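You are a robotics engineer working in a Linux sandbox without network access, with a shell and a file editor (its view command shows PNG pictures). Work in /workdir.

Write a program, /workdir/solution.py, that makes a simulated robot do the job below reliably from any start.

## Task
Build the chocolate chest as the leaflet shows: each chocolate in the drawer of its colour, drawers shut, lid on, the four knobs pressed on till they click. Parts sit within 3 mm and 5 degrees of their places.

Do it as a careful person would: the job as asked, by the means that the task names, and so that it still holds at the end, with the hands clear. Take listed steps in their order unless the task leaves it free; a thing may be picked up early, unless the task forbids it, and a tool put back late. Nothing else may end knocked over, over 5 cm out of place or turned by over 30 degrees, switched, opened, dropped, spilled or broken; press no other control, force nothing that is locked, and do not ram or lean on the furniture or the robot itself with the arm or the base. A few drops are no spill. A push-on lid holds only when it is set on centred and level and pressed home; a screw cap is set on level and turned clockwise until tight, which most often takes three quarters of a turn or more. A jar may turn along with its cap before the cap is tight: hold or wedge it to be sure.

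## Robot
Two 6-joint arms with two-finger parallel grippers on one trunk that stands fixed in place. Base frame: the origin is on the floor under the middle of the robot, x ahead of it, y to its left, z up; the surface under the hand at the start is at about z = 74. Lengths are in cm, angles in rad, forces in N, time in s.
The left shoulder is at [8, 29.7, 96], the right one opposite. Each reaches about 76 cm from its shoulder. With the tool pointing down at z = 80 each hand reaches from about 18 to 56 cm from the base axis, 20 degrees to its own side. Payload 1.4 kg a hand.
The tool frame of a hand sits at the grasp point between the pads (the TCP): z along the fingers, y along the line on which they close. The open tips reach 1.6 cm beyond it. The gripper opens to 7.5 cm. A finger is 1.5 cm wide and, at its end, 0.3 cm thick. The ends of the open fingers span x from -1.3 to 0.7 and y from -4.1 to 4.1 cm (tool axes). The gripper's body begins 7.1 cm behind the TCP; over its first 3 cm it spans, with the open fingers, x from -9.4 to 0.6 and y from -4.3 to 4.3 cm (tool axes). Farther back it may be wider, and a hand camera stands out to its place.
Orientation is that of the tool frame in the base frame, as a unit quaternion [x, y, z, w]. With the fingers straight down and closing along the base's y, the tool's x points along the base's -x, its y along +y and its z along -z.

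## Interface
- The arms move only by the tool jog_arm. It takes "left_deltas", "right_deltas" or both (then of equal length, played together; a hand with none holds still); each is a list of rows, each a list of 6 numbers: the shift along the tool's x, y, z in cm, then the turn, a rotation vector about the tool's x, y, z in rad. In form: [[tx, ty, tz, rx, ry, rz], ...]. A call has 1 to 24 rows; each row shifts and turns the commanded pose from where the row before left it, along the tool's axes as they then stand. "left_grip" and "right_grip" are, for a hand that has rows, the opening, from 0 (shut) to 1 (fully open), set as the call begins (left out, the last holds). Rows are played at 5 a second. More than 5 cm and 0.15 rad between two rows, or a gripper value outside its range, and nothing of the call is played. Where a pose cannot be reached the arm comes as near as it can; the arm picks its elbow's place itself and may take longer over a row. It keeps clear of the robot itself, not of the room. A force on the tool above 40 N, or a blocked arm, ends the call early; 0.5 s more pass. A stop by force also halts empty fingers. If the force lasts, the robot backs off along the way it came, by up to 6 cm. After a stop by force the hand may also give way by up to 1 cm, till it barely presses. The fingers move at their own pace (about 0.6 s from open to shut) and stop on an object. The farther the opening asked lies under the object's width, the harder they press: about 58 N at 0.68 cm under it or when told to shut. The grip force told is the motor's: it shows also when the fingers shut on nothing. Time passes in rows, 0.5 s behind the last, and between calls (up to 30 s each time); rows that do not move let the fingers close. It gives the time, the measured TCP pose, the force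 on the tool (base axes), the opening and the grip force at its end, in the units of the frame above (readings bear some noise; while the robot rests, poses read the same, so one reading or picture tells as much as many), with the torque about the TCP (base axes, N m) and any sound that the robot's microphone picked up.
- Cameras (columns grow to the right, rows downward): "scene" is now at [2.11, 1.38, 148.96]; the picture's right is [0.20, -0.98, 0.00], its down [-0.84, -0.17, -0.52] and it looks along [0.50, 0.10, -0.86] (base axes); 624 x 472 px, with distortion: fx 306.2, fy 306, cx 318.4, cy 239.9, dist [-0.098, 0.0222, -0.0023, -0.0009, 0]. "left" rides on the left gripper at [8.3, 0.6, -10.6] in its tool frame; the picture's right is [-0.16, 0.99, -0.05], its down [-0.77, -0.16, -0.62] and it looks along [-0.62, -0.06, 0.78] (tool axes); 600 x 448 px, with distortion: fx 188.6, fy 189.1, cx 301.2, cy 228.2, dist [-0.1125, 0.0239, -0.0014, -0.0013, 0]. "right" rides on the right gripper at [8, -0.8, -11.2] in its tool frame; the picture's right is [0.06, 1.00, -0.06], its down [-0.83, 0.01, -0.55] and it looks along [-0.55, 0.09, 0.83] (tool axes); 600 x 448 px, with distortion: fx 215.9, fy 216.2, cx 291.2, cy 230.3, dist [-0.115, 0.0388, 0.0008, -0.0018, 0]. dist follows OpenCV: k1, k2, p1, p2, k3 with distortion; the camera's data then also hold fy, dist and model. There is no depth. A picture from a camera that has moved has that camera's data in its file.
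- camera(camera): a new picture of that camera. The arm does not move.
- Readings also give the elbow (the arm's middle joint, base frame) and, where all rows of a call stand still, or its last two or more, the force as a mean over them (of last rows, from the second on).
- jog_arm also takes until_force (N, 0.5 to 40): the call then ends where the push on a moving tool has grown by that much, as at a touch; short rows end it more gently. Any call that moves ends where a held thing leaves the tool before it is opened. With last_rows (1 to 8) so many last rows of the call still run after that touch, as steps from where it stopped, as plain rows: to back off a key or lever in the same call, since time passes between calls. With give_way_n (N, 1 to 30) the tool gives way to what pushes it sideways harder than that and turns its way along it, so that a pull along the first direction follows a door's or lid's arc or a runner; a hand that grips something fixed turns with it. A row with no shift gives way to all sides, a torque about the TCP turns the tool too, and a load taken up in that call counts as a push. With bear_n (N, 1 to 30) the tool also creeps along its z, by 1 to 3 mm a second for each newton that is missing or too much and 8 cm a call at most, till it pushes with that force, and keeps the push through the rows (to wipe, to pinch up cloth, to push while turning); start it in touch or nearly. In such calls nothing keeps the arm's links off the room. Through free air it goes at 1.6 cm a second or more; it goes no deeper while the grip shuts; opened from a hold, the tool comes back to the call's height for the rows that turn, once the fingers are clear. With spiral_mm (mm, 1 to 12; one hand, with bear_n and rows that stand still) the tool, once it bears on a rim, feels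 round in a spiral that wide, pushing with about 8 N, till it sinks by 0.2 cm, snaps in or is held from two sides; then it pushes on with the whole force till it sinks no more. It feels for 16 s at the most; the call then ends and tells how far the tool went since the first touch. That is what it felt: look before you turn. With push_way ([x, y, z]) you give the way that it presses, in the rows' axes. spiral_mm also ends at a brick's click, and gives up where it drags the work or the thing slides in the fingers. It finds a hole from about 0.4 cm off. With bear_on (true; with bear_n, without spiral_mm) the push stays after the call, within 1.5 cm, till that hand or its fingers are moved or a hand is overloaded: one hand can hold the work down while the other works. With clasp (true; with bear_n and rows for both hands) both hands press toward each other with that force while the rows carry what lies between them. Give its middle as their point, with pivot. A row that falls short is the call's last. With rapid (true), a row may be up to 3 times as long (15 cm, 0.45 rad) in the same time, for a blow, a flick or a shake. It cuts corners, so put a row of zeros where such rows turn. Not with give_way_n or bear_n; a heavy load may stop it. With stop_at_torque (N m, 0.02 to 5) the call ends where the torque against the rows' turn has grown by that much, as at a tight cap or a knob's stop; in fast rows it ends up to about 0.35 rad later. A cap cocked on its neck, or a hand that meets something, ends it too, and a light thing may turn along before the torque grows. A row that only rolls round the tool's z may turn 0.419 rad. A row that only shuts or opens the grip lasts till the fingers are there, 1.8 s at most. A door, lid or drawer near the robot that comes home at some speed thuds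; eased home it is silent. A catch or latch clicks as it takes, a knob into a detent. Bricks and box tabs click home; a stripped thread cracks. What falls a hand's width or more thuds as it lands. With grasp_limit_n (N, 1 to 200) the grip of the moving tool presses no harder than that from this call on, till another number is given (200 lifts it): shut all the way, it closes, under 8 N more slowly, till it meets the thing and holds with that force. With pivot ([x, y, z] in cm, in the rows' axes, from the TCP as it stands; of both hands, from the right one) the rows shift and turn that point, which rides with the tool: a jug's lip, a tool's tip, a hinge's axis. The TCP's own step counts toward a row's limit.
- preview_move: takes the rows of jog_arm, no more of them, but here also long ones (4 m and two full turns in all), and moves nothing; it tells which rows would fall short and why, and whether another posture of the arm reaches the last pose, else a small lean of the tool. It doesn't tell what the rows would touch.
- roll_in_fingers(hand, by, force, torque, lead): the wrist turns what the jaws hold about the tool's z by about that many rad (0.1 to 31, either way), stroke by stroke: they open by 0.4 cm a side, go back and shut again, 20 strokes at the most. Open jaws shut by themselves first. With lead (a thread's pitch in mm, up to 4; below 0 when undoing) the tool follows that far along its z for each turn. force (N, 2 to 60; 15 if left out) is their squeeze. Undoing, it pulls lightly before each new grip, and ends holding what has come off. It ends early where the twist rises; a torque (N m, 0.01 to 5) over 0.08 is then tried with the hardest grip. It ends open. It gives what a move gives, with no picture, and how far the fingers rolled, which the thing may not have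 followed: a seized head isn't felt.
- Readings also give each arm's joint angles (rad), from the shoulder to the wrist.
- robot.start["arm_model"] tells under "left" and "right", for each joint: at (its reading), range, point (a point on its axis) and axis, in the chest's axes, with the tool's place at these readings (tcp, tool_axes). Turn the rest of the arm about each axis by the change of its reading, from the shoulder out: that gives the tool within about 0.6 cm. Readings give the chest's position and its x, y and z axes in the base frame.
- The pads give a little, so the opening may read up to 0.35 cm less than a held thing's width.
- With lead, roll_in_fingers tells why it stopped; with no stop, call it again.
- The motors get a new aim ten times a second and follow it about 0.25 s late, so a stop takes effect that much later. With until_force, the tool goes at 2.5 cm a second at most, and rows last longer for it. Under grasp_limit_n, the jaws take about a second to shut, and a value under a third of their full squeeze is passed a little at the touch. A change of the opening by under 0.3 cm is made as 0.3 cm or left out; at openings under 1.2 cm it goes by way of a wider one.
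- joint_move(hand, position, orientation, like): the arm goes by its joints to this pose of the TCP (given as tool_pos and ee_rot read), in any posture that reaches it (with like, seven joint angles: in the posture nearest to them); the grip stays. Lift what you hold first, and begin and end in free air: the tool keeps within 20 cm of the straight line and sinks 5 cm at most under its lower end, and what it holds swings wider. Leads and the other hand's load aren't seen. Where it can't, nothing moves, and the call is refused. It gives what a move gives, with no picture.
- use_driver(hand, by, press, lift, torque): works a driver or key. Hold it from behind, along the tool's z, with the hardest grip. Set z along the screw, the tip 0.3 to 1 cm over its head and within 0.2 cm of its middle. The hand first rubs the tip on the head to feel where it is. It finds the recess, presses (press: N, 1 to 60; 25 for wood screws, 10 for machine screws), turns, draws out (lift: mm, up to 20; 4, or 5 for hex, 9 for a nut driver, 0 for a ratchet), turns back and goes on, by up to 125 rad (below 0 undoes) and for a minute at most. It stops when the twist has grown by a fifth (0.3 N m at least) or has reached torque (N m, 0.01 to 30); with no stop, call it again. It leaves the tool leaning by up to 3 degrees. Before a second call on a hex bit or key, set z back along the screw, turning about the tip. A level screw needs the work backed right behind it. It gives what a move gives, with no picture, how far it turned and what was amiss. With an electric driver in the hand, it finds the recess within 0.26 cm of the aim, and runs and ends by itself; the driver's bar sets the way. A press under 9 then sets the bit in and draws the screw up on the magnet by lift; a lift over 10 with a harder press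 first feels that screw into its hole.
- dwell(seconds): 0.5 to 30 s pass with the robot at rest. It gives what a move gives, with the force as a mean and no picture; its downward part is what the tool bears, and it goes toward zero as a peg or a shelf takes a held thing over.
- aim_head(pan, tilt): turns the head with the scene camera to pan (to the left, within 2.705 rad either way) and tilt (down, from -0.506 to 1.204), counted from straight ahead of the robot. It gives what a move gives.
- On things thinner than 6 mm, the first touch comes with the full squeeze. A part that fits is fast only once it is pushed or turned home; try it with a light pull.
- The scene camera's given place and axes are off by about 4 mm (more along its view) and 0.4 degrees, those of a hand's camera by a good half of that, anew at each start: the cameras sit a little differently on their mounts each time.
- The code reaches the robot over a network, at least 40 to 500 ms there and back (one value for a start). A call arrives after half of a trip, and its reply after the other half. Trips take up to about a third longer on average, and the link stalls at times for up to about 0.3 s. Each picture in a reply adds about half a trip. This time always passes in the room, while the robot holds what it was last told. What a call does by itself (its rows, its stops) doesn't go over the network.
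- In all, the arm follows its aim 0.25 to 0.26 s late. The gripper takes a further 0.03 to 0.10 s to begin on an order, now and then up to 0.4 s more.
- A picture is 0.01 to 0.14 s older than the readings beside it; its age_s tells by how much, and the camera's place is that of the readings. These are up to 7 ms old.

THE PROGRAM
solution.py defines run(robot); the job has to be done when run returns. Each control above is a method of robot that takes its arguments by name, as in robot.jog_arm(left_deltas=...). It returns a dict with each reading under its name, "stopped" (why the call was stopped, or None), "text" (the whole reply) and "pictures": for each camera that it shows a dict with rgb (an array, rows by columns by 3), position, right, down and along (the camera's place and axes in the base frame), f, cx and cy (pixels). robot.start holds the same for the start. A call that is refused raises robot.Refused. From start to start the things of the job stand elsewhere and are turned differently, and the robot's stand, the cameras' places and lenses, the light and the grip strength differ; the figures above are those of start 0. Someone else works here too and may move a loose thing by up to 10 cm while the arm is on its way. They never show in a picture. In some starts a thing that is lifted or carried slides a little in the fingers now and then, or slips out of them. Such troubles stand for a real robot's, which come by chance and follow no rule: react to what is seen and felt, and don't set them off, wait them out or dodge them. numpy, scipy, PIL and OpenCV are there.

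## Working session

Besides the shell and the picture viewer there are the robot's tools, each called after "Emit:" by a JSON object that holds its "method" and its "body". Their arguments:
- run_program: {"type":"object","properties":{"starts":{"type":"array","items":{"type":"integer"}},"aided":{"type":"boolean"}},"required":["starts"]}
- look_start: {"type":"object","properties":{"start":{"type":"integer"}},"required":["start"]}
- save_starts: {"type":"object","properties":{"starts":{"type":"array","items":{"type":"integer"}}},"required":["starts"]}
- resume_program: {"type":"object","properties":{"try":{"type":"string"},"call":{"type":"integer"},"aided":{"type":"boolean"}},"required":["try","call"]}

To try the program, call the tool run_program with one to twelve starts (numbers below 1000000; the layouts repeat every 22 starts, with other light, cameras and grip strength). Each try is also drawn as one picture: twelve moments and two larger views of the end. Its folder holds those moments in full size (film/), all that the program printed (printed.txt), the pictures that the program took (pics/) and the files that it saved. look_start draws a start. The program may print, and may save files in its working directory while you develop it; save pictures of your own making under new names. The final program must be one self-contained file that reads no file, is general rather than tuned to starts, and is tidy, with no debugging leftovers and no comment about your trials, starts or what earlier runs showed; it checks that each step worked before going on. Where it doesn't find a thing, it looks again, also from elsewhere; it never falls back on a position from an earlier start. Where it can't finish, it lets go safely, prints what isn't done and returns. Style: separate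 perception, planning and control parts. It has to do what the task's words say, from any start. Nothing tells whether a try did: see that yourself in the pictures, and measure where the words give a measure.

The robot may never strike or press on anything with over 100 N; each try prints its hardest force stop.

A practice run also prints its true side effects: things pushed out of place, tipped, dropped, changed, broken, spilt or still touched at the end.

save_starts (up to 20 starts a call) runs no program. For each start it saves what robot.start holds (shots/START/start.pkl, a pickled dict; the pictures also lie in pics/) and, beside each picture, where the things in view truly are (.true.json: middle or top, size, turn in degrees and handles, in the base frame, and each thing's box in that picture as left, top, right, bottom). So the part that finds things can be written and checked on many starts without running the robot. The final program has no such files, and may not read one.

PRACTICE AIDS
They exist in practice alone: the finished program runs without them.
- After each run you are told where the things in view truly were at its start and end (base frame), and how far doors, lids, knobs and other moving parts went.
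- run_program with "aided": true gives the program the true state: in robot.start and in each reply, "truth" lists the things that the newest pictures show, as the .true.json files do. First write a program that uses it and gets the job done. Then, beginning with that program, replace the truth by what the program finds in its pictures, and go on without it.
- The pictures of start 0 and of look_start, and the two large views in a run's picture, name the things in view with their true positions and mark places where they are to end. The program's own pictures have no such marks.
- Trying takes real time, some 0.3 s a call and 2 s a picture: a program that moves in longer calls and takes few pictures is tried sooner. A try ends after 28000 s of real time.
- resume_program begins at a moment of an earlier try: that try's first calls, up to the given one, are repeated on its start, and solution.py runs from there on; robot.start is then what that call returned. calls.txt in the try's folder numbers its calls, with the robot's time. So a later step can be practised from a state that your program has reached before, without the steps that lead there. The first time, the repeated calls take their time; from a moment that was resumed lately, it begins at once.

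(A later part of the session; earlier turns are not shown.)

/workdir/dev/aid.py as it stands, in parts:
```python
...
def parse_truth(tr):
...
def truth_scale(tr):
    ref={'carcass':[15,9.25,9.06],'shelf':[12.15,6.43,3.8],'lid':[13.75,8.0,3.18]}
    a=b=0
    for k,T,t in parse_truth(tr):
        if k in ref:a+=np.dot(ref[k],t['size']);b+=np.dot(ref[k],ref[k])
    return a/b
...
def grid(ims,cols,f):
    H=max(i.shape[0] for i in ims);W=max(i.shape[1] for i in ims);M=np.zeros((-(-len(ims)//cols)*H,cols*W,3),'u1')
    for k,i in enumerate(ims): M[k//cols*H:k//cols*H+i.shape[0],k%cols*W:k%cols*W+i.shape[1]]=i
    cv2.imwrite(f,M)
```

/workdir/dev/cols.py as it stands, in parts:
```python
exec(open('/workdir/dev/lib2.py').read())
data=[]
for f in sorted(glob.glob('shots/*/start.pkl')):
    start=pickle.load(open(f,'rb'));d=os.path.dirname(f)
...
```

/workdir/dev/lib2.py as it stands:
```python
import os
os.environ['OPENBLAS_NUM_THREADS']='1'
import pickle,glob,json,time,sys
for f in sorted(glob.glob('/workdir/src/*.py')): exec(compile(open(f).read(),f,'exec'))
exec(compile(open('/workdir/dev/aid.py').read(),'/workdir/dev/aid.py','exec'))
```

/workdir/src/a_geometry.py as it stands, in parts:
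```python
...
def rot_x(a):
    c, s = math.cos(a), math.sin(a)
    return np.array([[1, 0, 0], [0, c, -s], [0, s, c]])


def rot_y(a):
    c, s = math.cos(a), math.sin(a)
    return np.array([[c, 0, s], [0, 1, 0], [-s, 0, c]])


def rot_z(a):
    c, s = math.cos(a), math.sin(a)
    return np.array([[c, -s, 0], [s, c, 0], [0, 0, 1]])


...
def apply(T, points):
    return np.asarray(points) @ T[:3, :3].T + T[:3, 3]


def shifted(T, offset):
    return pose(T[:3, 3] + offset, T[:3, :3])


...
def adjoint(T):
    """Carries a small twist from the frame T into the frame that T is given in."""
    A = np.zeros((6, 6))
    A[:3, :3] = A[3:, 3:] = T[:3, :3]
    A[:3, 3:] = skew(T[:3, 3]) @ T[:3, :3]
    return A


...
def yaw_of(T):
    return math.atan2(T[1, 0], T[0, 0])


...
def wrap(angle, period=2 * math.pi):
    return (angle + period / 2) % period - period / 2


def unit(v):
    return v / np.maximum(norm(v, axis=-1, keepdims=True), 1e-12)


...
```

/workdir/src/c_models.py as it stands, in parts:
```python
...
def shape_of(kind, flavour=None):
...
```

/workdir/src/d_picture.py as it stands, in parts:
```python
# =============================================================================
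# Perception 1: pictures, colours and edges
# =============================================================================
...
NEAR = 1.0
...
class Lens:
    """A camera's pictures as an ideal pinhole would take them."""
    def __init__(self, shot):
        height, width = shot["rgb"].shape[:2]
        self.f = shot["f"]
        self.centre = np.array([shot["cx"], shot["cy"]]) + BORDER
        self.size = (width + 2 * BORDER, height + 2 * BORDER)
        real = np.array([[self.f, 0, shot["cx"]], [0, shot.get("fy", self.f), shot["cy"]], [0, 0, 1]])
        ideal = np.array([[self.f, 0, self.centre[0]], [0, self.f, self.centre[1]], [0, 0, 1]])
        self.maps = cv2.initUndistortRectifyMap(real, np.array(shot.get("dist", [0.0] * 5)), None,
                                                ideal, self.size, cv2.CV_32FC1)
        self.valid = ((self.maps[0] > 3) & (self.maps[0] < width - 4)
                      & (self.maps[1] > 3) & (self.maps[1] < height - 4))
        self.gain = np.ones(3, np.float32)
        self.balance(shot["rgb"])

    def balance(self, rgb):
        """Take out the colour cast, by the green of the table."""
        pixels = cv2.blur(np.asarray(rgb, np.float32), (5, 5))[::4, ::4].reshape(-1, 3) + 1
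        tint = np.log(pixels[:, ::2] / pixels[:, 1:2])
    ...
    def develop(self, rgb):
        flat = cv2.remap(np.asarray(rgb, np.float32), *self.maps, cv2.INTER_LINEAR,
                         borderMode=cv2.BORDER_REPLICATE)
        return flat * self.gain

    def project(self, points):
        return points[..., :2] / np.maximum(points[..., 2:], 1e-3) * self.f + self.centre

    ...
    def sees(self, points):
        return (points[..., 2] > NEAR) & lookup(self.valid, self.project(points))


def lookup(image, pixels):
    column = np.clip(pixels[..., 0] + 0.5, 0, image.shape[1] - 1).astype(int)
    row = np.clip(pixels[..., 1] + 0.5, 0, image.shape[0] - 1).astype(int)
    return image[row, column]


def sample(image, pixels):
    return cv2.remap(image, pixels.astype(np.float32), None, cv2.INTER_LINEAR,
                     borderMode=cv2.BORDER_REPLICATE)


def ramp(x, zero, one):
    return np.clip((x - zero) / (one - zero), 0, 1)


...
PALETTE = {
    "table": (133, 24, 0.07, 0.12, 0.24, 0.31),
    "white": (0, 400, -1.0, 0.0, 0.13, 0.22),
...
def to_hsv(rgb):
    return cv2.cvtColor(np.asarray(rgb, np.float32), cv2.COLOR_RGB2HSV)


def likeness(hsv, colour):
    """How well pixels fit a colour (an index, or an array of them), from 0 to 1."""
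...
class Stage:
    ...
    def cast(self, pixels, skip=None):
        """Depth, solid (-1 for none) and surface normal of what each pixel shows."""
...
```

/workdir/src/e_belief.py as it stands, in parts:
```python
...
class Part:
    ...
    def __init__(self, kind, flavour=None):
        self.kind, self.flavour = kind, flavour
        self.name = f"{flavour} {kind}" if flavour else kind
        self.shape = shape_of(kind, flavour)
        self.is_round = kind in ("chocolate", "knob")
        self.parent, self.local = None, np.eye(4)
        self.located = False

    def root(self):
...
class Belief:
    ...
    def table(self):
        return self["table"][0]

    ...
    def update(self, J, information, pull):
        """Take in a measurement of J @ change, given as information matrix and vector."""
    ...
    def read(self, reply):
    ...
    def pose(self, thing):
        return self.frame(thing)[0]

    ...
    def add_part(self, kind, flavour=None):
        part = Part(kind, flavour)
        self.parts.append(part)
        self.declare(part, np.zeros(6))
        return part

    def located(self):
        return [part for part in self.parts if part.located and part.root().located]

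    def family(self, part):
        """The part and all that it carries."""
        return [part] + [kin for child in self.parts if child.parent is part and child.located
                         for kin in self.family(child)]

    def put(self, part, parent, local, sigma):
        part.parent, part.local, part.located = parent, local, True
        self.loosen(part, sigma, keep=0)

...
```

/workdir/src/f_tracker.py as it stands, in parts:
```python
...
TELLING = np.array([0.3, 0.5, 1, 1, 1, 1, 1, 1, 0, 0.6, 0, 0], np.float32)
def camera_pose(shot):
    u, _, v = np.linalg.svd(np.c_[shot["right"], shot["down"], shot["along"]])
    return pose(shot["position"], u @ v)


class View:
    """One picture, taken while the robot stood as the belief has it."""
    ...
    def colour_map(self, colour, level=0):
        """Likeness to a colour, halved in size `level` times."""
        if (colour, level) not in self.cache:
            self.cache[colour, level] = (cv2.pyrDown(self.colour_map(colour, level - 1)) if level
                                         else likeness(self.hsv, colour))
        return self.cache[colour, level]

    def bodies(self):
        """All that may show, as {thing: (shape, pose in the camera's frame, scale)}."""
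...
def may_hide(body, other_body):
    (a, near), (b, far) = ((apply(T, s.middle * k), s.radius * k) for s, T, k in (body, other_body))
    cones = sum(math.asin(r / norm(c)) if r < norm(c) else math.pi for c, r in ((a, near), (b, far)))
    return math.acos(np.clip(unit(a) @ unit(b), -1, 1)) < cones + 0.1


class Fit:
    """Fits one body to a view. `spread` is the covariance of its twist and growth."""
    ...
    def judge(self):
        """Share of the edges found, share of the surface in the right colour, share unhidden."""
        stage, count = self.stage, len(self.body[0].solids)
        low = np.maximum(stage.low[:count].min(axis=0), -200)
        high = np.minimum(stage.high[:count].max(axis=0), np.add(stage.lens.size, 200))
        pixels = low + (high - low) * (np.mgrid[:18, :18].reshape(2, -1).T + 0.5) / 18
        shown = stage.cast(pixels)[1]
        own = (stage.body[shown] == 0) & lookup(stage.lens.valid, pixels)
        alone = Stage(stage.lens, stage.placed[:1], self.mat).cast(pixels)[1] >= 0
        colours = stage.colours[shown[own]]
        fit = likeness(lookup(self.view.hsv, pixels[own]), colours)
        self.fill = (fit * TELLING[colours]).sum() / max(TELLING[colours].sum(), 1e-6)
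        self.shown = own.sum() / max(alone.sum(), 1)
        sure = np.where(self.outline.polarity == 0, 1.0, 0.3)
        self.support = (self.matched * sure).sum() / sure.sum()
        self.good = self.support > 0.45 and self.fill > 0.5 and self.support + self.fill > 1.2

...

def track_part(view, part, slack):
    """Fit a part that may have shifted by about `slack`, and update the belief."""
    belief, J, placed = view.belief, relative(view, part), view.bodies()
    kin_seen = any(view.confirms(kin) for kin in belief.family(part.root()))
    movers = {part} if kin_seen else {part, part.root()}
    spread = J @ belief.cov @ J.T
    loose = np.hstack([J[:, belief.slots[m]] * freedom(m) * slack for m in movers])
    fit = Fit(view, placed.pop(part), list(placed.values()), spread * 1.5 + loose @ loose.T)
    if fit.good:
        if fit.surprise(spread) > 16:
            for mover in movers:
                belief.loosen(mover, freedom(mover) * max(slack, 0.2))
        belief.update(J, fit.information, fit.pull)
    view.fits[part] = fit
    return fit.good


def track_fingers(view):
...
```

View /workdir/tmp/m.png

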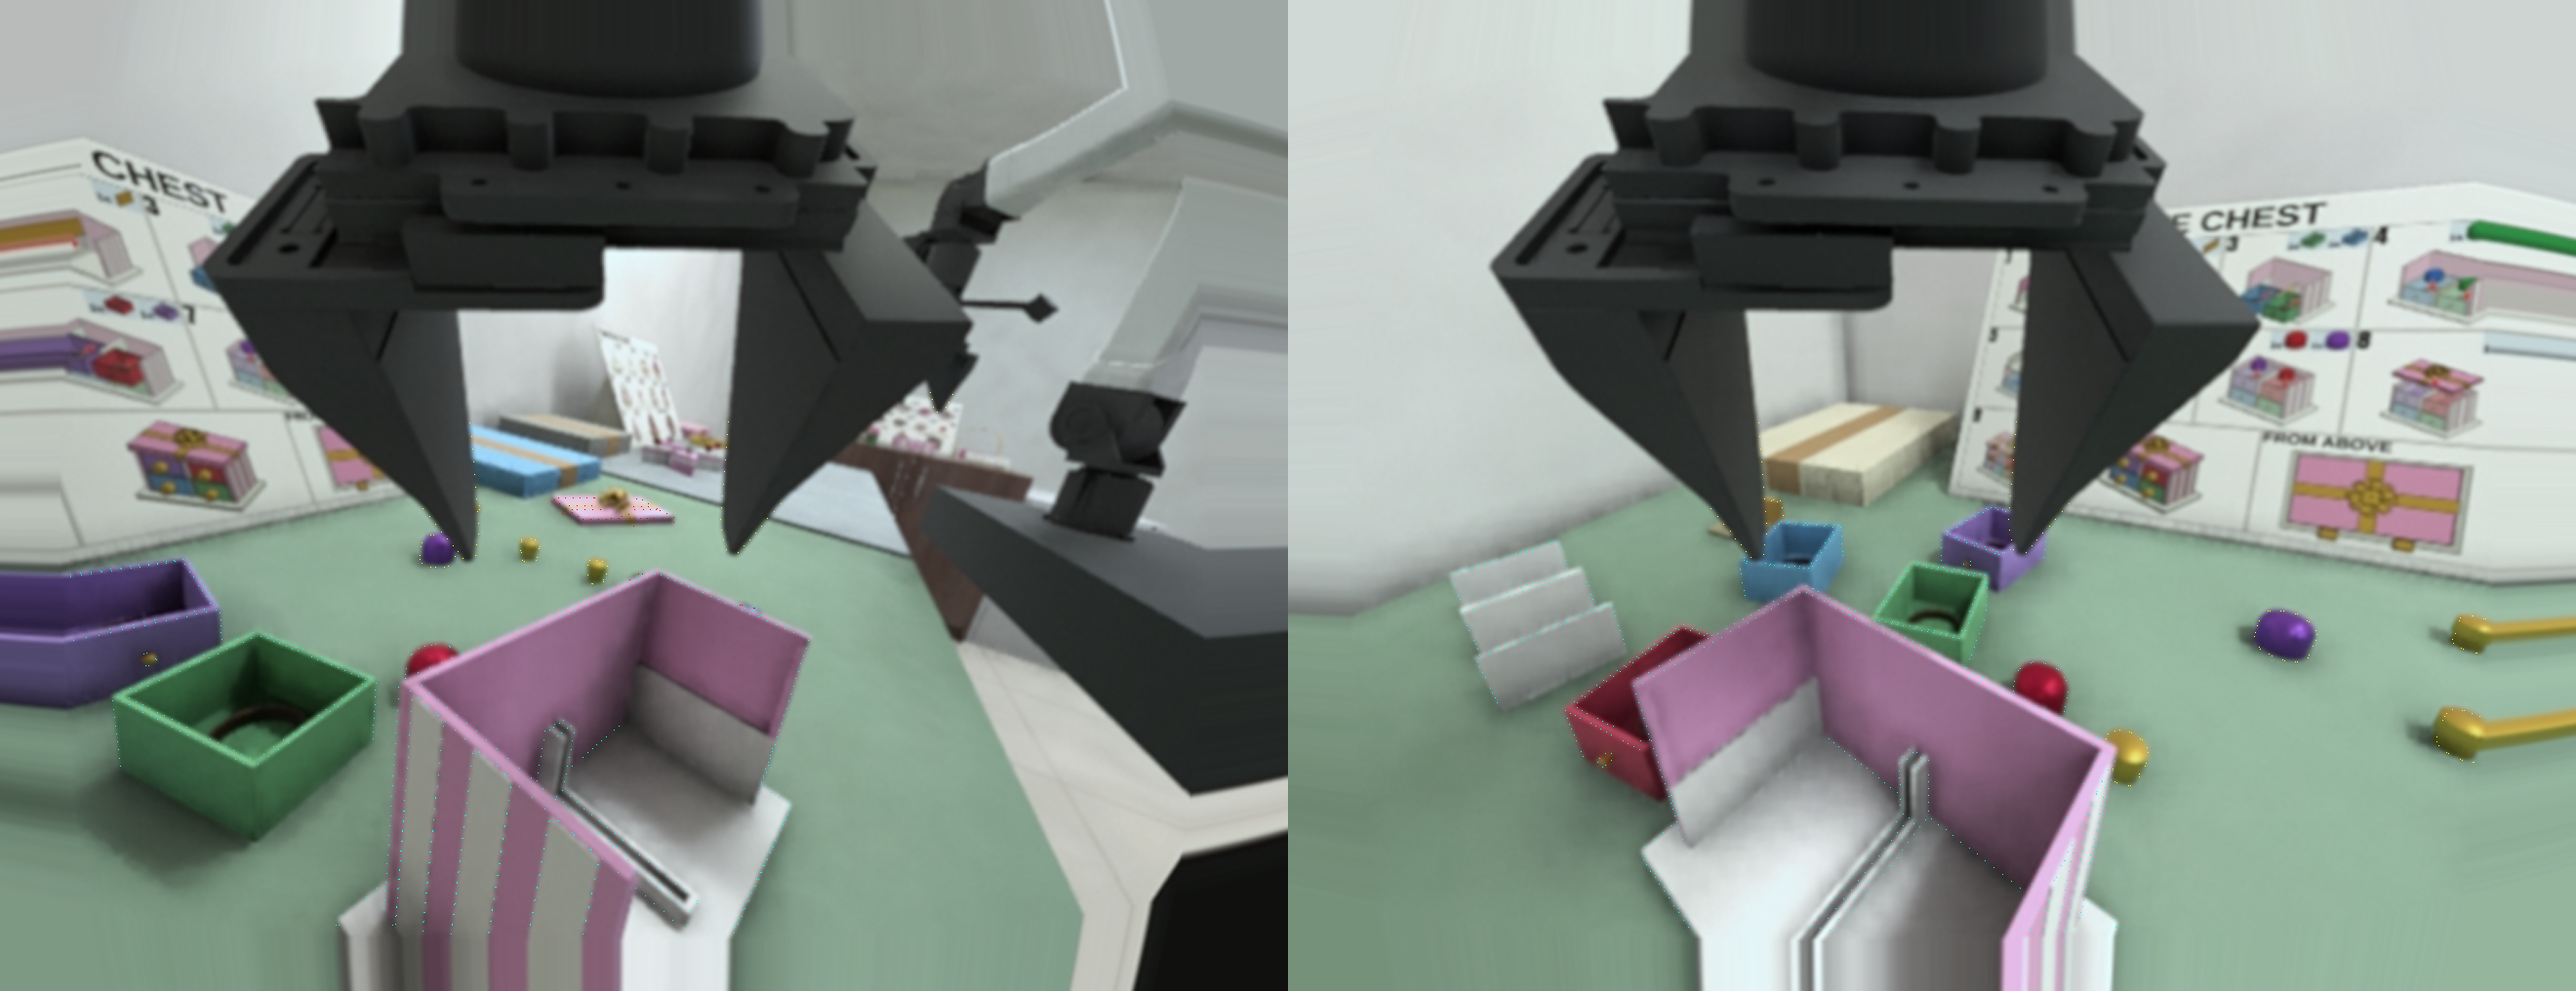

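```bash
cd /workdir && python3 - <<'E'
p='/workdir/src/d_picture.py';s=open(p).read()
s=s.replace('''        return flat * self.gain
''','''        glare = ramp(flat.min(axis=2, keepdims=True), 225, 250)
        return (flat + np.maximum(flat - 235, 0) * 1.5) * (self.gain + (1 - self.gain) * glare)
''')
open(p,'w').write(s)
p='/workdir/src/f_tracker.py';s=open(p).read()
s=s.replace('''        self.shown = own.sum()''','''        self.fill = min(1.0, self.fill + 0.15 * self.body[0].is_round.all())
        self.shown = own.sum()''')
s=s.replace('''        belief.update(J, fit.information, fit.pull)
    view.fits[part] = fit
''','''        belief.update(J, fit.information, fit.pull)
        if part.kind == "drawer" and part.facing < 3 * FACING_SURE:
            check_facing(view, part)
    view.fits[part] = fit
''')
s=s.replace('''def track_part(view''','''def check_facing(view, drawer):
    """Weigh which end of a drawer shows the gold peg, and turn the model round if need be."""
    placed = view.bodies()
    _, T, scale = placed[drawer]
    lens, stage = view.lens, view.stage(list(placed.values()))
    for sign, end in ((1, T), (-1, T @ HALF_TURN)):
        peg = apply(end, (PEG[:3, 3] - Y * 0.3) * scale)
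        face = apply(end, (PEG[:3, 3] + [(x, -0.02, z) for x in (-1.5, 1.5) for z in (-0.5, 0, 0.5)])
                     * scale)
        points = np.vstack([peg, face])
        size = 0.4 * lens.f / peg[2]
        if (-unit(peg) @ -end[:3, 1] < 0.25 or size < 2.2 or not lens.sees(points).all()
                or (stage.cast(lens.project(points))[0] < points[:, 2] - 0.8).any()):
            continue
        spots = lens.project(peg) + np.mgrid[-3:4, -3:4].T * size / 5
        plain = np.median(sample(view.image, lens.project(face)[None])[0], axis=0)
        basis = np.c_[plain, unit(np.array([1.0, 0.8, 0.35])) * norm(plain)]
        gold = np.linalg.lstsq(basis, sample(view.image, spots).reshape(-1, 3).T, rcond=None)[0][1]
        drawer.facing += sign * np.clip((gold.max() - 0.28) / 0.15, -1, 1) * min(size / 3, 2)
    if drawer.facing < 0:
        drawer.local, drawer.facing = drawer.local @ HALF_TURN, -drawer.facing


def track_part(view''')
s=s.replace("np.float32)\n\n\ndef camera_pose","np.float32)\nFACING_SURE = 1.0\nHALF_TURN = pose(R=rot_z(math.pi))\n\n\ndef camera_pose")
open(p,'w').write(s)
p='/workdir/src/e_belief.py';s=open(p).read()
s=s.replace("        self.located = False\n","        self.located, self.facing = False, 0.0\n")
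s=s.replace("        self.is_round = kind","        self.colour = COLOUR[flavour or MAIN_COLOUR.get(kind, \"wood\")]\n        self.is_round = kind")
open(p,'w').write(s)
E
cat > src/g_search.py <<'E'


# =============================================================================
# Perception 4: finding parts anywhere on the table, and reading the leaflet
# =============================================================================

QUARTER = math.pi / 2
TIPPED = {"drawer": [rot_y(QUARTER), rot_y(-QUARTER), rot_x(-QUARTER), rot_y(math.pi)],
          "shelf": [rot_x(QUARTER), rot_x(math.pi)],
          "divider": [rot_y(QUARTER)],
          "chocolate": [rot_x(QUARTER)],
          "knob": [rot_x(QUARTER - 0.14)]}


def resting(part, R, scale, height=0.0):
    """The pose over the table's origin in which the part, turned by R, just touches it."""
    turned_skin = part.shape.skin @ R.T * scale
    middle = R @ part.shape.middle * scale
    return pose((-middle[0], -middle[1], height - turned_skin[:, 2].min()), R)


def on_level(view, pixels, height):
    """Where the pixels' rays meet the level `height` above the table."""
    camera = view.camera()[0]
    rays = view.lens.rays(pixels) @ camera[:3, :3].T
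    drop = view.belief.table + height - camera[2, 3]
    return camera[:3, 3] + rays * drop / np.minimum(rays[..., 2:], -1e-3)


def table_outline(view):
    """The corners of the green table top, as far as the view shows it."""
    green = view.colour_map(COLOUR["table"], 1) * view.lens.valid[::2, ::2] > 0.6
    green = cv2.morphologyEx(green.astype("u1"), cv2.MORPH_OPEN, np.ones((3, 3), "u1"))
    green &= view.hsv[::2, ::2, 2] > 0.55 * np.percentile(view.hsv[::2, ::2, 2][green > 0], 70)
    _, labels, stats, _ = cv2.connectedComponentsWithStats(green)
    pixels = np.argwhere(labels == 1 + stats[1:, cv2.CC_STAT_AREA].argmax())[:, ::-1] * 2
    return cv2.convexHull(on_level(view, pixels, 0)[:, :2].astype("f4"))


def inside(outline, point):
    return cv2.pointPolygonTest(outline, (float(point[0]), float(point[1])), True)


def blobs(view, colour, placed, join=0):
    """Middles and areas of the patches of a colour that no known body accounts for."""
    known = np.zeros(view.image.shape[:2], "u1")
    for shape, T, scale in placed:
        for piece in shape.solids:
            if piece.colour == colour or piece.colour >= COLOUR["wood"]:
                corners = apply(T, piece.corners * scale)
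                if (corners[:, 2] > NEAR).sum() > 2:
                    pixels = view.lens.project(corners[corners[:, 2] > NEAR])
                    cv2.fillConvexPoly(known, cv2.convexHull(pixels.round().astype("i4")), 1)
    mask = (view.colour_map(colour) > 0.5) & view.lens.valid
    mask = (mask & (cv2.dilate(known, np.ones((3, 3), "u1")) == 0)).astype("u1")
    mask = cv2.morphologyEx(mask, cv2.MORPH_CLOSE if join > 0 else cv2.MORPH_OPEN,
                            np.ones((abs(join) + 1,) * 2, "u1"))
    _, _, stats, middles = cv2.connectedComponentsWithStats(mask)
    return middles[1:], stats[1:, cv2.CC_STAT_AREA]


def match_shapes(view, pieces, colour, others, poses, middle):
    """Slide the outline of `pieces` at each pose over the picture; gives overlaps and poses."""
    lens, back, scale = view.lens, inv(view.camera()[0]), view.belief.scale
    centre, depth = lens.project(apply(back, middle)), apply(back, middle)[2]
    corners = np.vstack([apply(back @ T, pieces[0][0].boxes.reshape(-1, 3) * scale) for T in poses])
    if corners[:, 2].min() < NEAR:
        return []
    step = max(abs(lens.project(corners) - centre).max() / 13, 0.4)
    level = int(np.clip(math.log2(step) + 0.3, 0, 4))
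    window, patch = (centre + np.mgrid[-n:n + 1, -n:n + 1].T * step for n in (27, 17))
    near = [b for b in others if may_hide((pieces[0][0], back @ poses[0], 2 * scale), b)]
    stage = view.stage(near or others[:1])
    distance, shown = (a.reshape(55, 55) for a in stage.cast(window.reshape(-1, 2))[:2])
    open_view = ((distance > depth) & lookup(lens.valid, window)).astype("f4")
    charts, found = {}, []

    def overlap(chart, mask):
        return cv2.matchTemplate(chart, mask.astype("f4"), cv2.TM_CCORR)

    for T in poses:
        model = view.stage([(shape, back @ T @ local, scale) for shape, local in pieces])
        colours = model.colours[model.cast(patch.reshape(-1, 2))[1]].reshape(35, 35)
        weights = np.where(colours == COLOUR["table"], 0, TELLING[colours])
        hits = 0
        for c in {colour, *np.unique(colours[weights > 0])}:
            if c not in charts:
                charts[c] = (sample(view.colour_map(c, level), window / 2 ** level) * open_view
                             * (stage.colours[shown] != c))
            hits = hits + overlap(charts[c], weights * (colours == c))
        body = (colours != COLOUR["table"]).astype("u1")
        rim = (cv2.dilate(body, np.ones((9, 9), "u1")) - body) * TELLING[colour]
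        score = hits / (overlap(0.3 + 0.7 * open_view, weights) + overlap(charts[colour], rim) + 1)
        _, best, _, place = cv2.minMaxLoc(score)
        spot = on_level(view, centre + (np.array(place) - 10) * step, middle[2] - view.belief.table)
        found.append((best, shifted(T, spot - middle)))
    return found


def find(view, part, table, turns=(np.eye(3),), height=0.0, least=0.45):
    """Search a view for a part that rests on the table in one of the given ways."""
    belief, scale = view.belief, view.belief.scale
    pieces = [(kin.shape, inv(belief.pose(part)) @ belief.pose(kin)) for kin in belief.family(part)]
    if height:
        pieces.append((shape_of("stand"), pose(-Z * height)))
    part.located = False
    others, back = list(view.bodies().values()), inv(view.camera()[0])
    join = {"carcass": 6, "lid": 6, "shelf": -3}.get(part.kind, 0)
    size = np.prod((part.shape.high - part.shape.low).clip(1.5) * scale) ** (1 / 3)
    matches = []
    for pixel, area in zip(*blobs(view, part.colour, others, join)):
        for R in turns:
            rise = apply(resting(part, R, scale, height), part.shape.middle * scale)[2]
            middle = on_level(view, pixel, rise)
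            share = area / (size * view.lens.f / apply(back, middle)[2]) ** 2
            if area < 6 or not 0.1 < share < 6 or inside(table, middle) < -1:
                continue
            yaws = [0] if part.is_round and abs(R[2, 2]) > 0.99 else np.arange(24) * math.pi / 12
            if part.kind in ("lid", "shelf", "divider", "drawer") and abs(R[2, 2]) > 0.99:
                yaws = yaws[:12]
            poses = [shifted(resting(part, rot_z(yaw) @ R, scale, height), middle - Z * rise)
                     for yaw in yaws]
            matches += match_shapes(view, pieces, part.colour, others, poses, middle)
    best, most = None, 0
    for overlap, T in sorted(matches, key=lambda match: -match[0])[:6]:
        if overlap < least:
            break
        loose = np.vstack([adjoint(back @ pose(T[:3, 3])) * [0.6, 0.6, 0.3, 0.01, 0.01, 0.12],
                           np.zeros(6)])
        spread = loose @ loose.T + np.diag([0] * 6 + [belief.cov[0, 0]])
        fit = Fit(view, (part.shape, back @ T, scale),
                  others + [(shape, back @ T @ local, scale) for shape, local in pieces[1:]], spread)
        if fit.good and overlap + fit.support + fit.fill > most:
            best, most = inv(back) @ fit.placed()[1], overlap + fit.support + fit.fill
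            foot = on_level(view, view.lens.project(apply(back, best[:3, 3])), T[2, 3] - belief.table)
            best = pose(foot - Z * belief.table, rot_z(yaw_of(best @ inv(T))) @ T[:3, :3])
    if best is not None:
        lean = np.array([0, 0, 0.06, 0.04, 0.04, 0]) * (height > 0)
        belief.put(part, None, best, np.array([1, 1, 0, 0, 0, 0.1]) + lean)
        part.facing = 0.0
        track_part(view, part, 0.0)
    return part.located


def read_leaflet(view):
    """Votes for the drawers' colours: lower left, lower right, upper left, upper right.

    The leaflet leans at the back of the table. Its third and sixth panels each show two
    drawers side by side in full colour; the sixth lies one row below and one column left.
    """
    camera, placed = view.camera()[0], list(view.bodies().values())
    sheet = inv(pose((76, 0, view.belief.table), np.c_[-Y, rot_y(0.3) @ Z, -rot_y(0.3) @ X])) @ camera
    patches = {}
    for flavour in FLAVOURS:
        pixels, areas = blobs(view, COLOUR[flavour], placed)
        rays = view.lens.rays(pixels) @ sheet[:3, :3].T
        depth = sheet[2, 3] / np.maximum(-rays[:, 2], 1e-3)
        spots = (sheet[:3, 3] + rays * depth[:, None])[:, :2]
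        areas = areas * (depth / view.lens.f) ** 2 / np.maximum(-rays[:, 2], 1e-3)
        patches[flavour] = [(spot, area) for spot, area in zip(spots, areas)
                            if 1.5 < area < 25 and 4 < spot[1] < 40 and abs(spot[0] + 10) < 40]

    def pairs(left, right):
        return [((a + b) / 2, b - a, min(m, n, 7)) for a, m in patches[left]
                for b, n in patches[right] if norm(b - a - PAIR_STEP) < 1.6]

    votes = {}
    for order in itertools.permutations(FLAVOURS):
        for (a, u, m), (b, v, n) in itertools.product(pairs(*order[:2]), pairs(*order[2:])):
            miss = (norm(b - a - PANEL_STEP) / 4) ** 2 + (norm(u - v) / 1.5) ** 2
            votes[order] = max(votes.get(order, 0), math.sqrt(m * n) * math.exp(-miss))
    return votes


PAIR_STEP = np.array([2.3, -0.7])
PANEL_STEP = np.array([-10.5, -8.0])
E
cat > dev/tsurvey.py <<'E'
exec(open('/workdir/dev/lib2.py').read())
ims=[]
for n in sys.argv[1:]:
    d='shots/'+n;start=pickle.load(open(d+'/start.pkl','rb'));t0=time.time()
    B=Belief(start);shot=start['pictures']['scene'];v=View(B,'scene',Lens(shot),shot);tab=table_outline(v)
    j=json.load(open(glob.glob(d+'/pics/*scene.true.json')[0]));tr=parse_truth(j if isinstance(j,list) else j['things'])
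    for k in ['carcass','lid','shelf']+['drawer '+f for f in FLAVOURS]+['divider']+['chocolate '+f for f in FLAVOURS]+['knob']*4:
        p=B.add_part(*k.split());find(v,p,tab,height=0.65*(k=='divider'))
    out=[];used=set()
    for p in B.located():
        T=B.pose(p);c=[(norm(T[:2,3]-U[:2,3]),i) for i,(k,U,_) in enumerate(tr) if k==p.name]
        if not c or min(c)[0]>1.5:out.append('FALSE %s %s'%(p.name,T[:2,3].round()));continue
        i=min(c)[1];used.add(i);e=wrap(yaw_of(T)-yaw_of(tr[i][1]),2*np.pi if p.kind=='carcass' else np.pi)
        if not p.is_round and abs(e)>0.08:out.append('YAW %s %.2f'%(p.name,e))
    for i,(k,U,_) in enumerate(tr):
        if i not in used:
            f=Fit(v,(shape_of(*k.split()[::-1]),inv(v.camera()[0])@U,B.scale),list(v.bodies().values()),np.eye(7)*1e-12)
            if f.shown>0.5:out.append('miss %s %.1f %.0f'%(k,f.shown,inside(tab,U[:3,3])))
    vo=sorted(read_leaflet(v).items(),key=lambda a:-a[1])[:2]
    lab=' '.join(''.join(c[0] for c in o)+'%.1f'%s for o,s in vo)
    print(n,'%.0fs'%(time.time()-t0),len(used),'z%.1f s%.3f'%(B.table-tr[0][1][2,3],B.scale-truth_scale([t for *_,t in tr])),lab,out)
    c=v.lens.project(apply(inv(v.camera()[0]),[80,12,92]));im=cv2.resize(cv2.getRectSubPix(v.image.clip(0,255).astype('u1'),(190,110),tuple(c))[...,::-1],None,fx=2,fy=2,interpolation=cv2.INTER_CUBIC);cv2.putText(im,n+' '+lab,(3,14),0,.55,(0,255,255),1);ims.append(im)
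grid(ims,5,'tmp/m.png')
E
python3 dev/tsurvey.py $(seq 0 21)
```

```text
0 2s 11 z-0.0 s-0.013  []
1 2s 11 z0.6 s-0.026  []
2 3s 11 z0.6 s0.003 bgpr1.8 gbpr0.0 ['FALSE divider [75. 23.]', 'FALSE knob [80. 23.]']
3 2s 8 z-0.8 s0.014  ['FALSE divider [50. 36.]', 'miss knob 0.6 19']
4 3s 14 z-0.4 s-0.011  []
5 2s 9 z-0.7 s0.008 gbpr1.7 prgb0.0 ['FALSE green chocolate [57. 23.]']
6 3s 14 z-0.7 s-0.003  ['miss green chocolate 1.0 9']
7 2s 10 z0.6 s-0.008 gprb1.8 pgrb0.0 []
8 2s 15 z-0.7 s0.003 grbp1.9 pbgr0.0 []
9 1s 8 z0.8 s-0.019  ['FALSE shelf [25. 38.]', 'YAW blue drawer 0.12', 'miss red drawer 0.7 -4']
10 2s 9 z0.6 s-0.019  ['FALSE divider [36. 28.]', 'FALSE knob [78. 12.]']
11 1s 9 z-0.5 s-0.001 bgpr1.3 prbg0.0 ['miss knob 1.0 13']
12 3s 12 z0.1 s-0.005 gprb1.8 pgrb0.0 ['FALSE divider [80.  9.]']
13 2s 6 z-0.8 s0.012  ['FALSE blue drawer [42. 40.]', 'miss blue drawer 0.8 21']
14 2s 13 z0.5 s-0.014  ['FALSE divider [72.  8.]']
15 2s 11 z-0.3 s0.000  ['FALSE divider [ 75. -10.]']
16 2s 7 z-0.5 s-0.012  ['YAW red drawer 0.10', 'FALSE blue chocolate [46. 23.]', 'miss blue chocolate 1.0 14']
17 1s 3 z0.8 s-0.014  ['miss carcass 1.0 -4', 'miss green chocolate 0.9 -17', 'miss blue chocolate 1.0 -10', 'miss purple chocolate 1.0 -9', 'miss red drawer 0.9 -9', 'miss red chocolate 1.0 -8', 'miss knob 1.0 -2']
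18 2s 11 z-0.6 s-0.005 bgpr2.2 gbpr0.0 []
19 2s 7 z-0.9 s0.001  ['FALSE carcass [52. 13.]', 'FALSE shelf [38. 51.]', 'YAW green drawer -1.56', 'FALSE purple drawer [71. 15.]', 'FALSE blue chocolate [57. -7.]', 'FALSE purple chocolate [68. -6.]', 'FALSE knob [71.  8.]', 'miss carcass 1.0 28', 'miss shelf 0.6 12', 'miss blue chocolate 1.0 32', 'miss purple drawer 0.9 24', 'miss purple chocolate 1.0 36', 'miss knob 1.0 27']
20 3s 14 z0.1 s-0.001  []
21 2s 11 z-0.2 s-0.003  []
```

View /workdir/tmp/m.png

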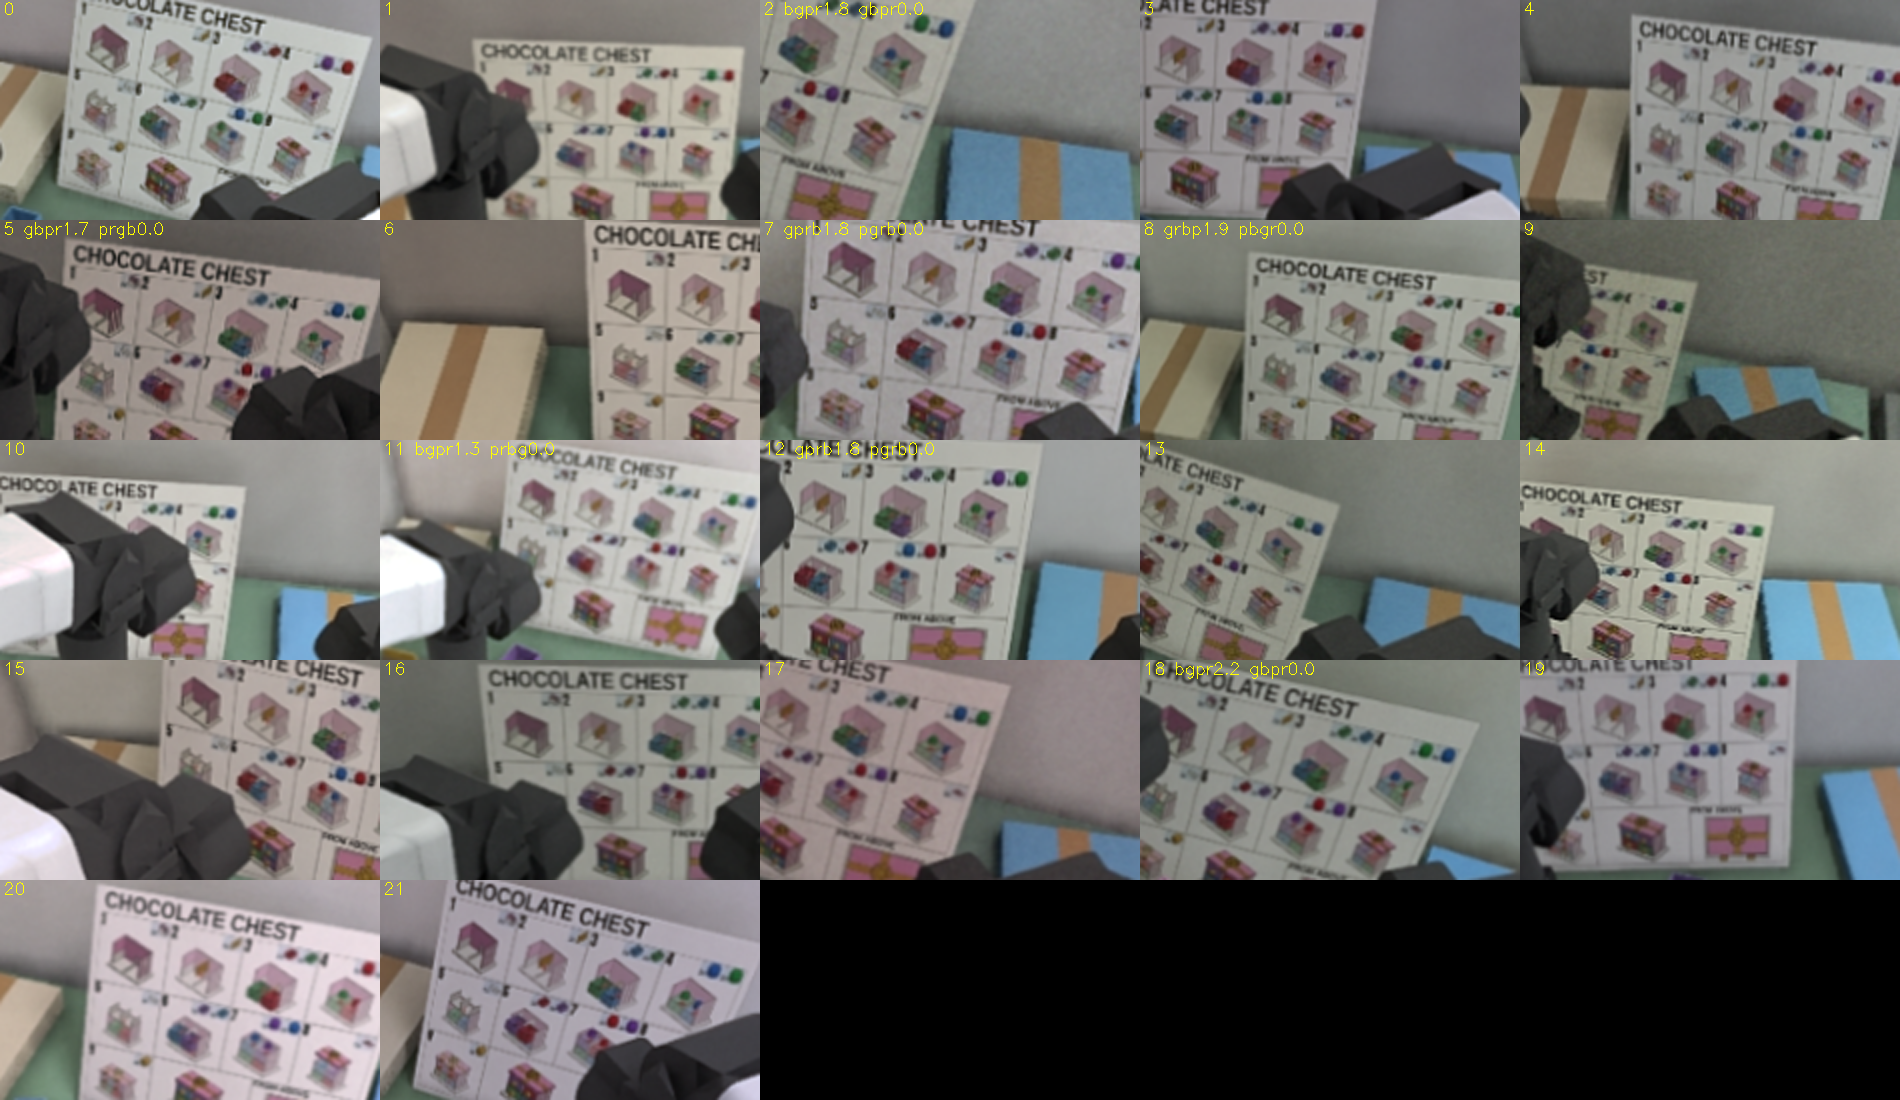

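```bash
cd /workdir && cat > dev/leaf.py <<'E'
exec(open('/workdir/dev/lib2.py').read())
ims=[]
for n,x0,y0,yaw in ((0,78,9,0.03),(8,78,4,0.0),(12,78,20,0)):
    start=pickle.load(open('shots/%d/start.pkl'%n,'rb'));shot=start['pictures']['scene'];lens=Lens(shot);im=lens.develop(shot['rgb']);C=camera_pose(shot)
    u,v=np.meshgrid(np.arange(-25,25,1/13),np.arange(34,-3,-1/13))
    S=pose((x0,y0,74),rot_z(yaw)@np.c_[-Y,rot_y(.3)@Z,-rot_y(.3)@X])
    a=sample(im,lens.project(apply(inv(C)@S,np.dstack([u,v,0*u])))).clip(0,255).astype('u1')[...,::-1].copy()
    a[52::65,::65]=(0,255,255);a[53::65,::65]=(0,255,255);a[52::65,1::65]=(0,255,255);ims.append(a)
grid(ims,3,'tmp/m.png')
E
python3 dev/leaf.py
```

```text
(no output)
```

View /workdir/tmp/m.png

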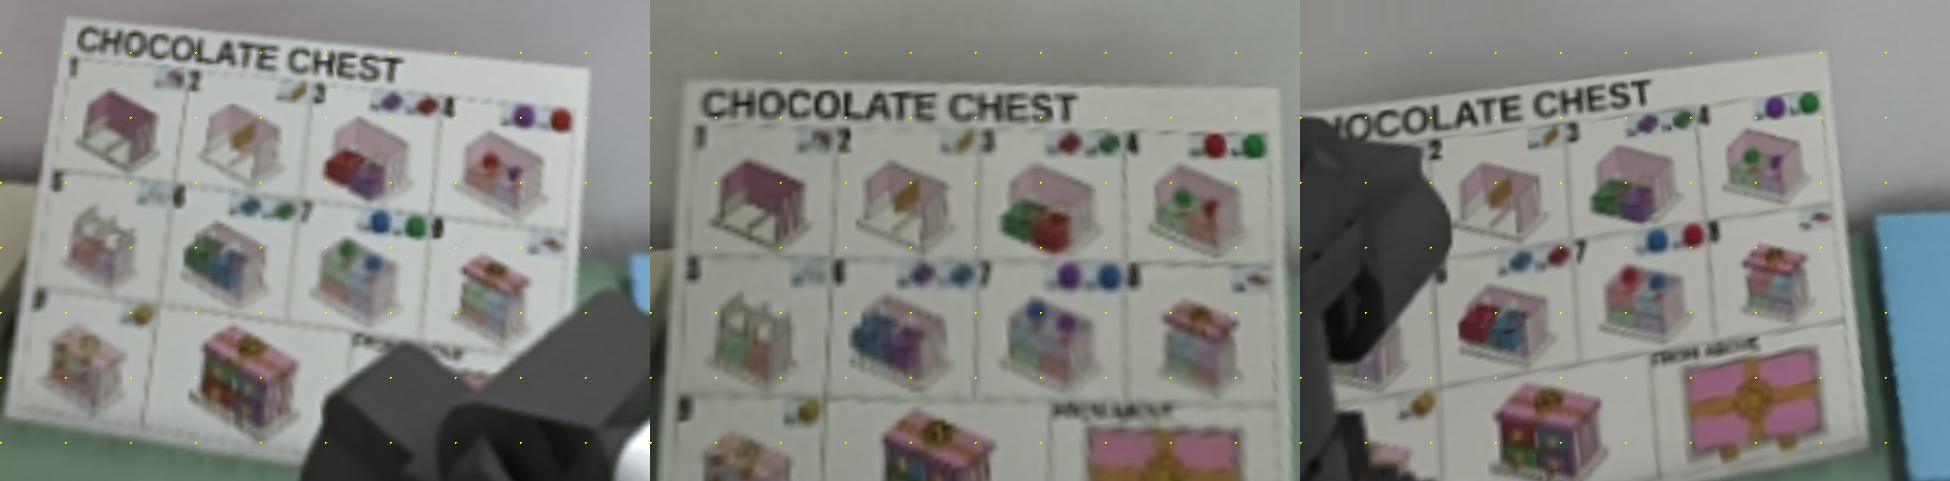

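```bash
cd /workdir && python3 - <<'E'
p='/workdir/src/g_search.py';s=open(p).read()
a=s.index('def read_leaflet')
s=s[:a]+'''# Where a row's left and right colour are printed (cm to the right and up), lower row first:
# the drawer in its panel, that panel's list of parts, and the next panel's list of chocolates.
LEAFLET_MARKS = (([(0, 0), (6.2, 5.4), (16.6, 5.4)], [(2.2, -1.0), (3.4, 5.4), (13.8, 5.4)]),
                 ([(0, 0), (6.6, 3.9), (17.0, 3.8)], [(2.2, -0.9), (3.8, 3.9), (14.2, 3.8)]))


def read_leaflet(view):
    """For each row of drawers, how well each pair of colours (left, right) fits the leaflet."""
    back, density = inv(view.camera()[0]), 2.5
    across, up = np.meshgrid(np.arange(-42, 42, 1 / density), np.arange(0, 45, 1 / density))
    votes = [dict.fromkeys(itertools.permutations(FLAVOURS, 2), 0.0) for _ in LEAFLET_MARKS]
    for distance, yaw in itertools.product((70, 77, 84, 91), np.linspace(-0.4, 0.4, 9)):
        sheet = pose((distance, 15, view.belief.table), rot_z(yaw) @ rot_y(0.4) @ np.c_[-Y, Z, -X])
        flat = sample(view.image, view.lens.project(apply(back @ sheet, np.dstack([across, up, 0 * up]))))
        paper = cv2.medianBlur(flat.clip(1, 255).astype("u1"), 25)
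        hsv = to_hsv(flat / paper * 160)
        charts = {f: cv2.dilate(cv2.blur(likeness(hsv, COLOUR[f]), (3, 3)), np.ones((3, 3), "u1"))
                  for f in FLAVOURS}
        for row, marks in zip(votes, LEAFLET_MARKS):
            left, right = ({f: np.prod([np.roll(charts[f], (-round(y * density), -round(x * density)),
                                                (0, 1)) + 0.05 for x, y in side], axis=0)
                            for f in FLAVOURS} for side in marks)
            for a, b in row:
                row[a, b] = max(row[a, b], float((left[a] * right[b]).max()) ** (1 / 6))
    return votes
'''
s=s.replace('''    green &= view.hsv[::2, ::2, 2] > 0.55 * np.percentile(view.hsv[::2, ::2, 2][green > 0], 70)
    _, labels, stats, _ = cv2.connectedComponentsWithStats(green)
    pixels = np.argwhere(labels == 1 + stats[1:, cv2.CC_STAT_AREA].argmax())[:, ::-1] * 2
    return cv2.convexHull(on_level(view, pixels, 0)[:, :2].astype("f4"))
''','''    green &= view.hsv[::2, ::2, 2] > 0.5 * np.percentile(view.hsv[::2, ::2, 2][green > 0], 70)
    _, labels, stats, _ = cv2.connectedComponentsWithStats(green)
    large = 1 + np.nonzero(stats[1:, cv2.CC_STAT_AREA] > stats[1:, cv2.CC_STAT_AREA].max() / 6)[0]
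    spots = on_level(view, np.argwhere(np.isin(labels, large))[:, ::-1] * 2, 0)
    return cv2.convexHull(spots[norm(spots[:, :2] - (45, 12), axis=1) < 70, :2].astype("f4"))
''')
s=s.replace('''        _, best, _, place = cv2.minMaxLoc(score)
''','''        score *= overlap(mat, rim) >= 0.25 * overlap(bare, rim) - 4
        _, best, _, place = cv2.minMaxLoc(score)
''')
s=s.replace('''    charts, found = {}, []
''','''    bare = open_view * (shown < 0)
    mat = bare * sample(view.colour_map(COLOUR["table"], level), window / 2 ** level)
    charts, found = {}, []
''')
open(p,'w').write(s)
p='/workdir/src/d_picture.py';s=open(p).read()
s=s.replace('"table": (133, 24, 0.07, 0.12,','"table": (133, 24, 0.08, 0.135,')
open(p,'w').write(s)
p='/workdir/dev/tsurvey.py';s=open(p).read()
s=s.replace("vo=sorted(read_leaflet(v).items(),key=lambda a:-a[1])[:2]","lo,up=read_leaflet(v);vo=sorted({o:lo[o[:2]]+up[o[2:]] for o in itertools.permutations(FLAVOURS)}.items(),key=lambda a:-a[1])[:2]").replace(">1.5",">2.5").replace("'%.1f'%s","'%.2f'%s")
open(p,'w').write(s)
E
python3 dev/tsurvey.py $(seq 0 21) > tmp/o1 & python3 dev/tsurvey.py 22 23 24 25 44 45 33 55 77 99 121 143 42 64 86 108 130 152 > tmp/o2; wait; cat tmp/o1 tmp/o2
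```

```text
0 2s 11 z-0.0 s-0.014 rpgb1.30 gbrp1.27 []
1 2s 11 z0.6 s-0.031 rgbp1.23 bprg1.12 []
2 3s 11 z0.6 s0.003 bgpr1.60 prbg1.57 []
3 2s 8 z-0.9 s0.015 rpgb1.54 gbrp1.48 ['FALSE divider [50. 36.]', 'miss knob 0.6 19']
4 3s 13 z-0.4 s-0.012 rpgb1.51 gbrp1.49 ['miss green chocolate 1.0 25']
5 2s 9 z-0.7 s0.008 gbpr1.76 prgb1.73 ['FALSE green chocolate [57. 23.]']
6 3s 14 z-0.7 s-0.003 gbrp1.21 rpgb1.21 ['miss green chocolate 1.0 9']
7 3s 10 z0.6 s-0.008 gprb1.69 rbgp1.66 []
8 3s 15 z-0.7 s0.004 grbp1.62 bpgr1.55 []
9 1s 8 z0.9 s-0.019 gprb0.70 rbgp0.67 ['YAW blue drawer 0.11', 'miss carcass 0.8 -1', 'miss red drawer 0.7 -3']
10 2s 8 z0.6 s-0.018 bgrp0.34 gpbr0.34 ['FALSE divider [37. 28.]', 'miss blue chocolate 1.0 13']
11 2s 9 z-0.5 s-0.002 bgpr0.90 prbg0.88 ['miss knob 1.0 12']
12 3s 11 z0.1 s-0.006 gprb1.69 rbgp1.66 ['miss green chocolate 1.0 31']
13 2s 6 z-0.8 s0.011 bgpr1.25 prbg1.23 ['FALSE divider [ 45. -15.]', 'miss blue chocolate 1.0 17']
14 3s 13 z0.5 s-0.014 gprb1.27 rbgp1.23 []
15 2s 11 z-0.3 s0.001 gprb1.54 rbgp1.45 []
16 2s 7 z-0.4 s-0.012 bgpr1.19 prbg1.18 ['YAW red drawer 0.10', 'FALSE blue chocolate [47. 23.]', 'miss blue chocolate 1.0 14']
22 2s 9 z0.1 s-0.018 rpgb1.14 gbrp1.10 ['miss carcass 0.7 19']
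23 3s 9 z0.7 s-0.011 rgbp1.16 bprg1.07 ['FALSE shelf [ 33. -50.]', 'miss purple drawer 0.5 23']
24 3s 7 z0.6 s-0.003 bgpr1.53 prbg1.45 ['FALSE shelf [ 38. -33.]', 'YAW red drawer -1.39']
25 2s 9 z-0.9 s0.012 rpgb1.17 gbrp1.14 []
44 2s 14 z-0.1 s-0.017 rpgb1.40 gbrp1.35 []
45 3s 10 z0.6 s-0.020 rgbp1.74 bprg1.65 ['FALSE purple chocolate [47. 26.]', 'miss purple chocolate 1.0 11']
33 3s 15 z-0.6 s0.001 bgpr1.84 prbg1.82 []
55 2s 8 z-0.6 s-0.014 bgpr1.65 prbg1.58 []
77 2s 9 z-0.4 s0.008 bgpr1.65 prbg1.58 ['FALSE shelf [ 30. -48.]']
99 3s 14 z-0.6 s0.013 bgpr1.33 prbg1.27 []
121 2s 8 z-0.5 s-0.008 bgpr1.39 prbg1.33 ['FALSE divider [ 64. -12.]']
143 3s 14 z-0.6 s-0.007 bgpr1.44 prbg1.41 []
42 3s 14 z0.2 s-0.001 grbp1.68 bpgr1.65 []
64 3s 13 z0.1 s-0.015 grbp1.81 bpgr1.74 []
86 3s 16 z0.3 s-0.015 grbp1.29 bpgr1.27 ['YAW divider -0.20']
108 2s 0 z0.5 s0.147 grbp1.63 bpgr1.63 ['FALSE shelf [ 46. -57.]', 'FALSE green chocolate [104.   5.]', 'FALSE blue chocolate [90. 17.]', 'FALSE knob [79. 11.]', 'FALSE knob [74. 11.]', 'miss carcass 1.0 39', 'miss shelf 1.0 26', 'miss lid 0.5 24', 'miss green chocolate 1.0 45', 'miss red drawer 0.7 49', 'miss red chocolate 1.0 56', 'miss blue drawer 0.5 37', 'miss blue chocolate 1.0 51', 'miss purple drawer 1.0 56', 'miss purple chocolate 1.0 39', 'miss knob 1.0 57', 'miss knob 1.0 52', 'miss knob 1.0 36', 'miss knob 1.0 46']
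130 3s 15 z0.2 s-0.006 grbp1.59 bpgr1.55 []
152 3s 15 z0.3 s-0.007 grbp1.38 bpgr1.36 []Traceback (most recent call last):
  File "/workdir/dev/tsurvey.py", line 5, in <module>
    B=Belief(start);shot=start['pictures']['scene'];v=View(B,'scene',Lens(shot),shot);tab=table_outline(v)
                                                                                          ~~~~~~~~~~~~~^^^
  File "/workdir/src/g_search.py", line 34, in table_outline
    green &= view.hsv[::2, ::2, 2] > 0.5 * np.percentile(view.hsv[::2, ::2, 2][green > 0], 70)
                                           ~~~~~~~~~~~~~^^^^^^^^^^^^^^^^^^^^^^^^^^^^^^^^^^^^^^
    return _quantile_unchecked(
        a, q, axis, out, overwrite_input, method, keepdims, weights)
    return _ureduce(a,
                    func=_quantile_ureduce_func,
    ...<5 lines>...
                    overwrite_input=overwrite_input,
                    method=method)
    r = func(a, **kwargs)
    result = _quantile(arr,
                       quantiles=q,
    ...<2 lines>...
                       out=out,
                       weights=wgt)
    slices_having_nans = np.isnan(arr[-1, ...])
                                  ~~~^^^^^^^^^
IndexError: index -1 is out of bounds for axis 0 with size 0
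```

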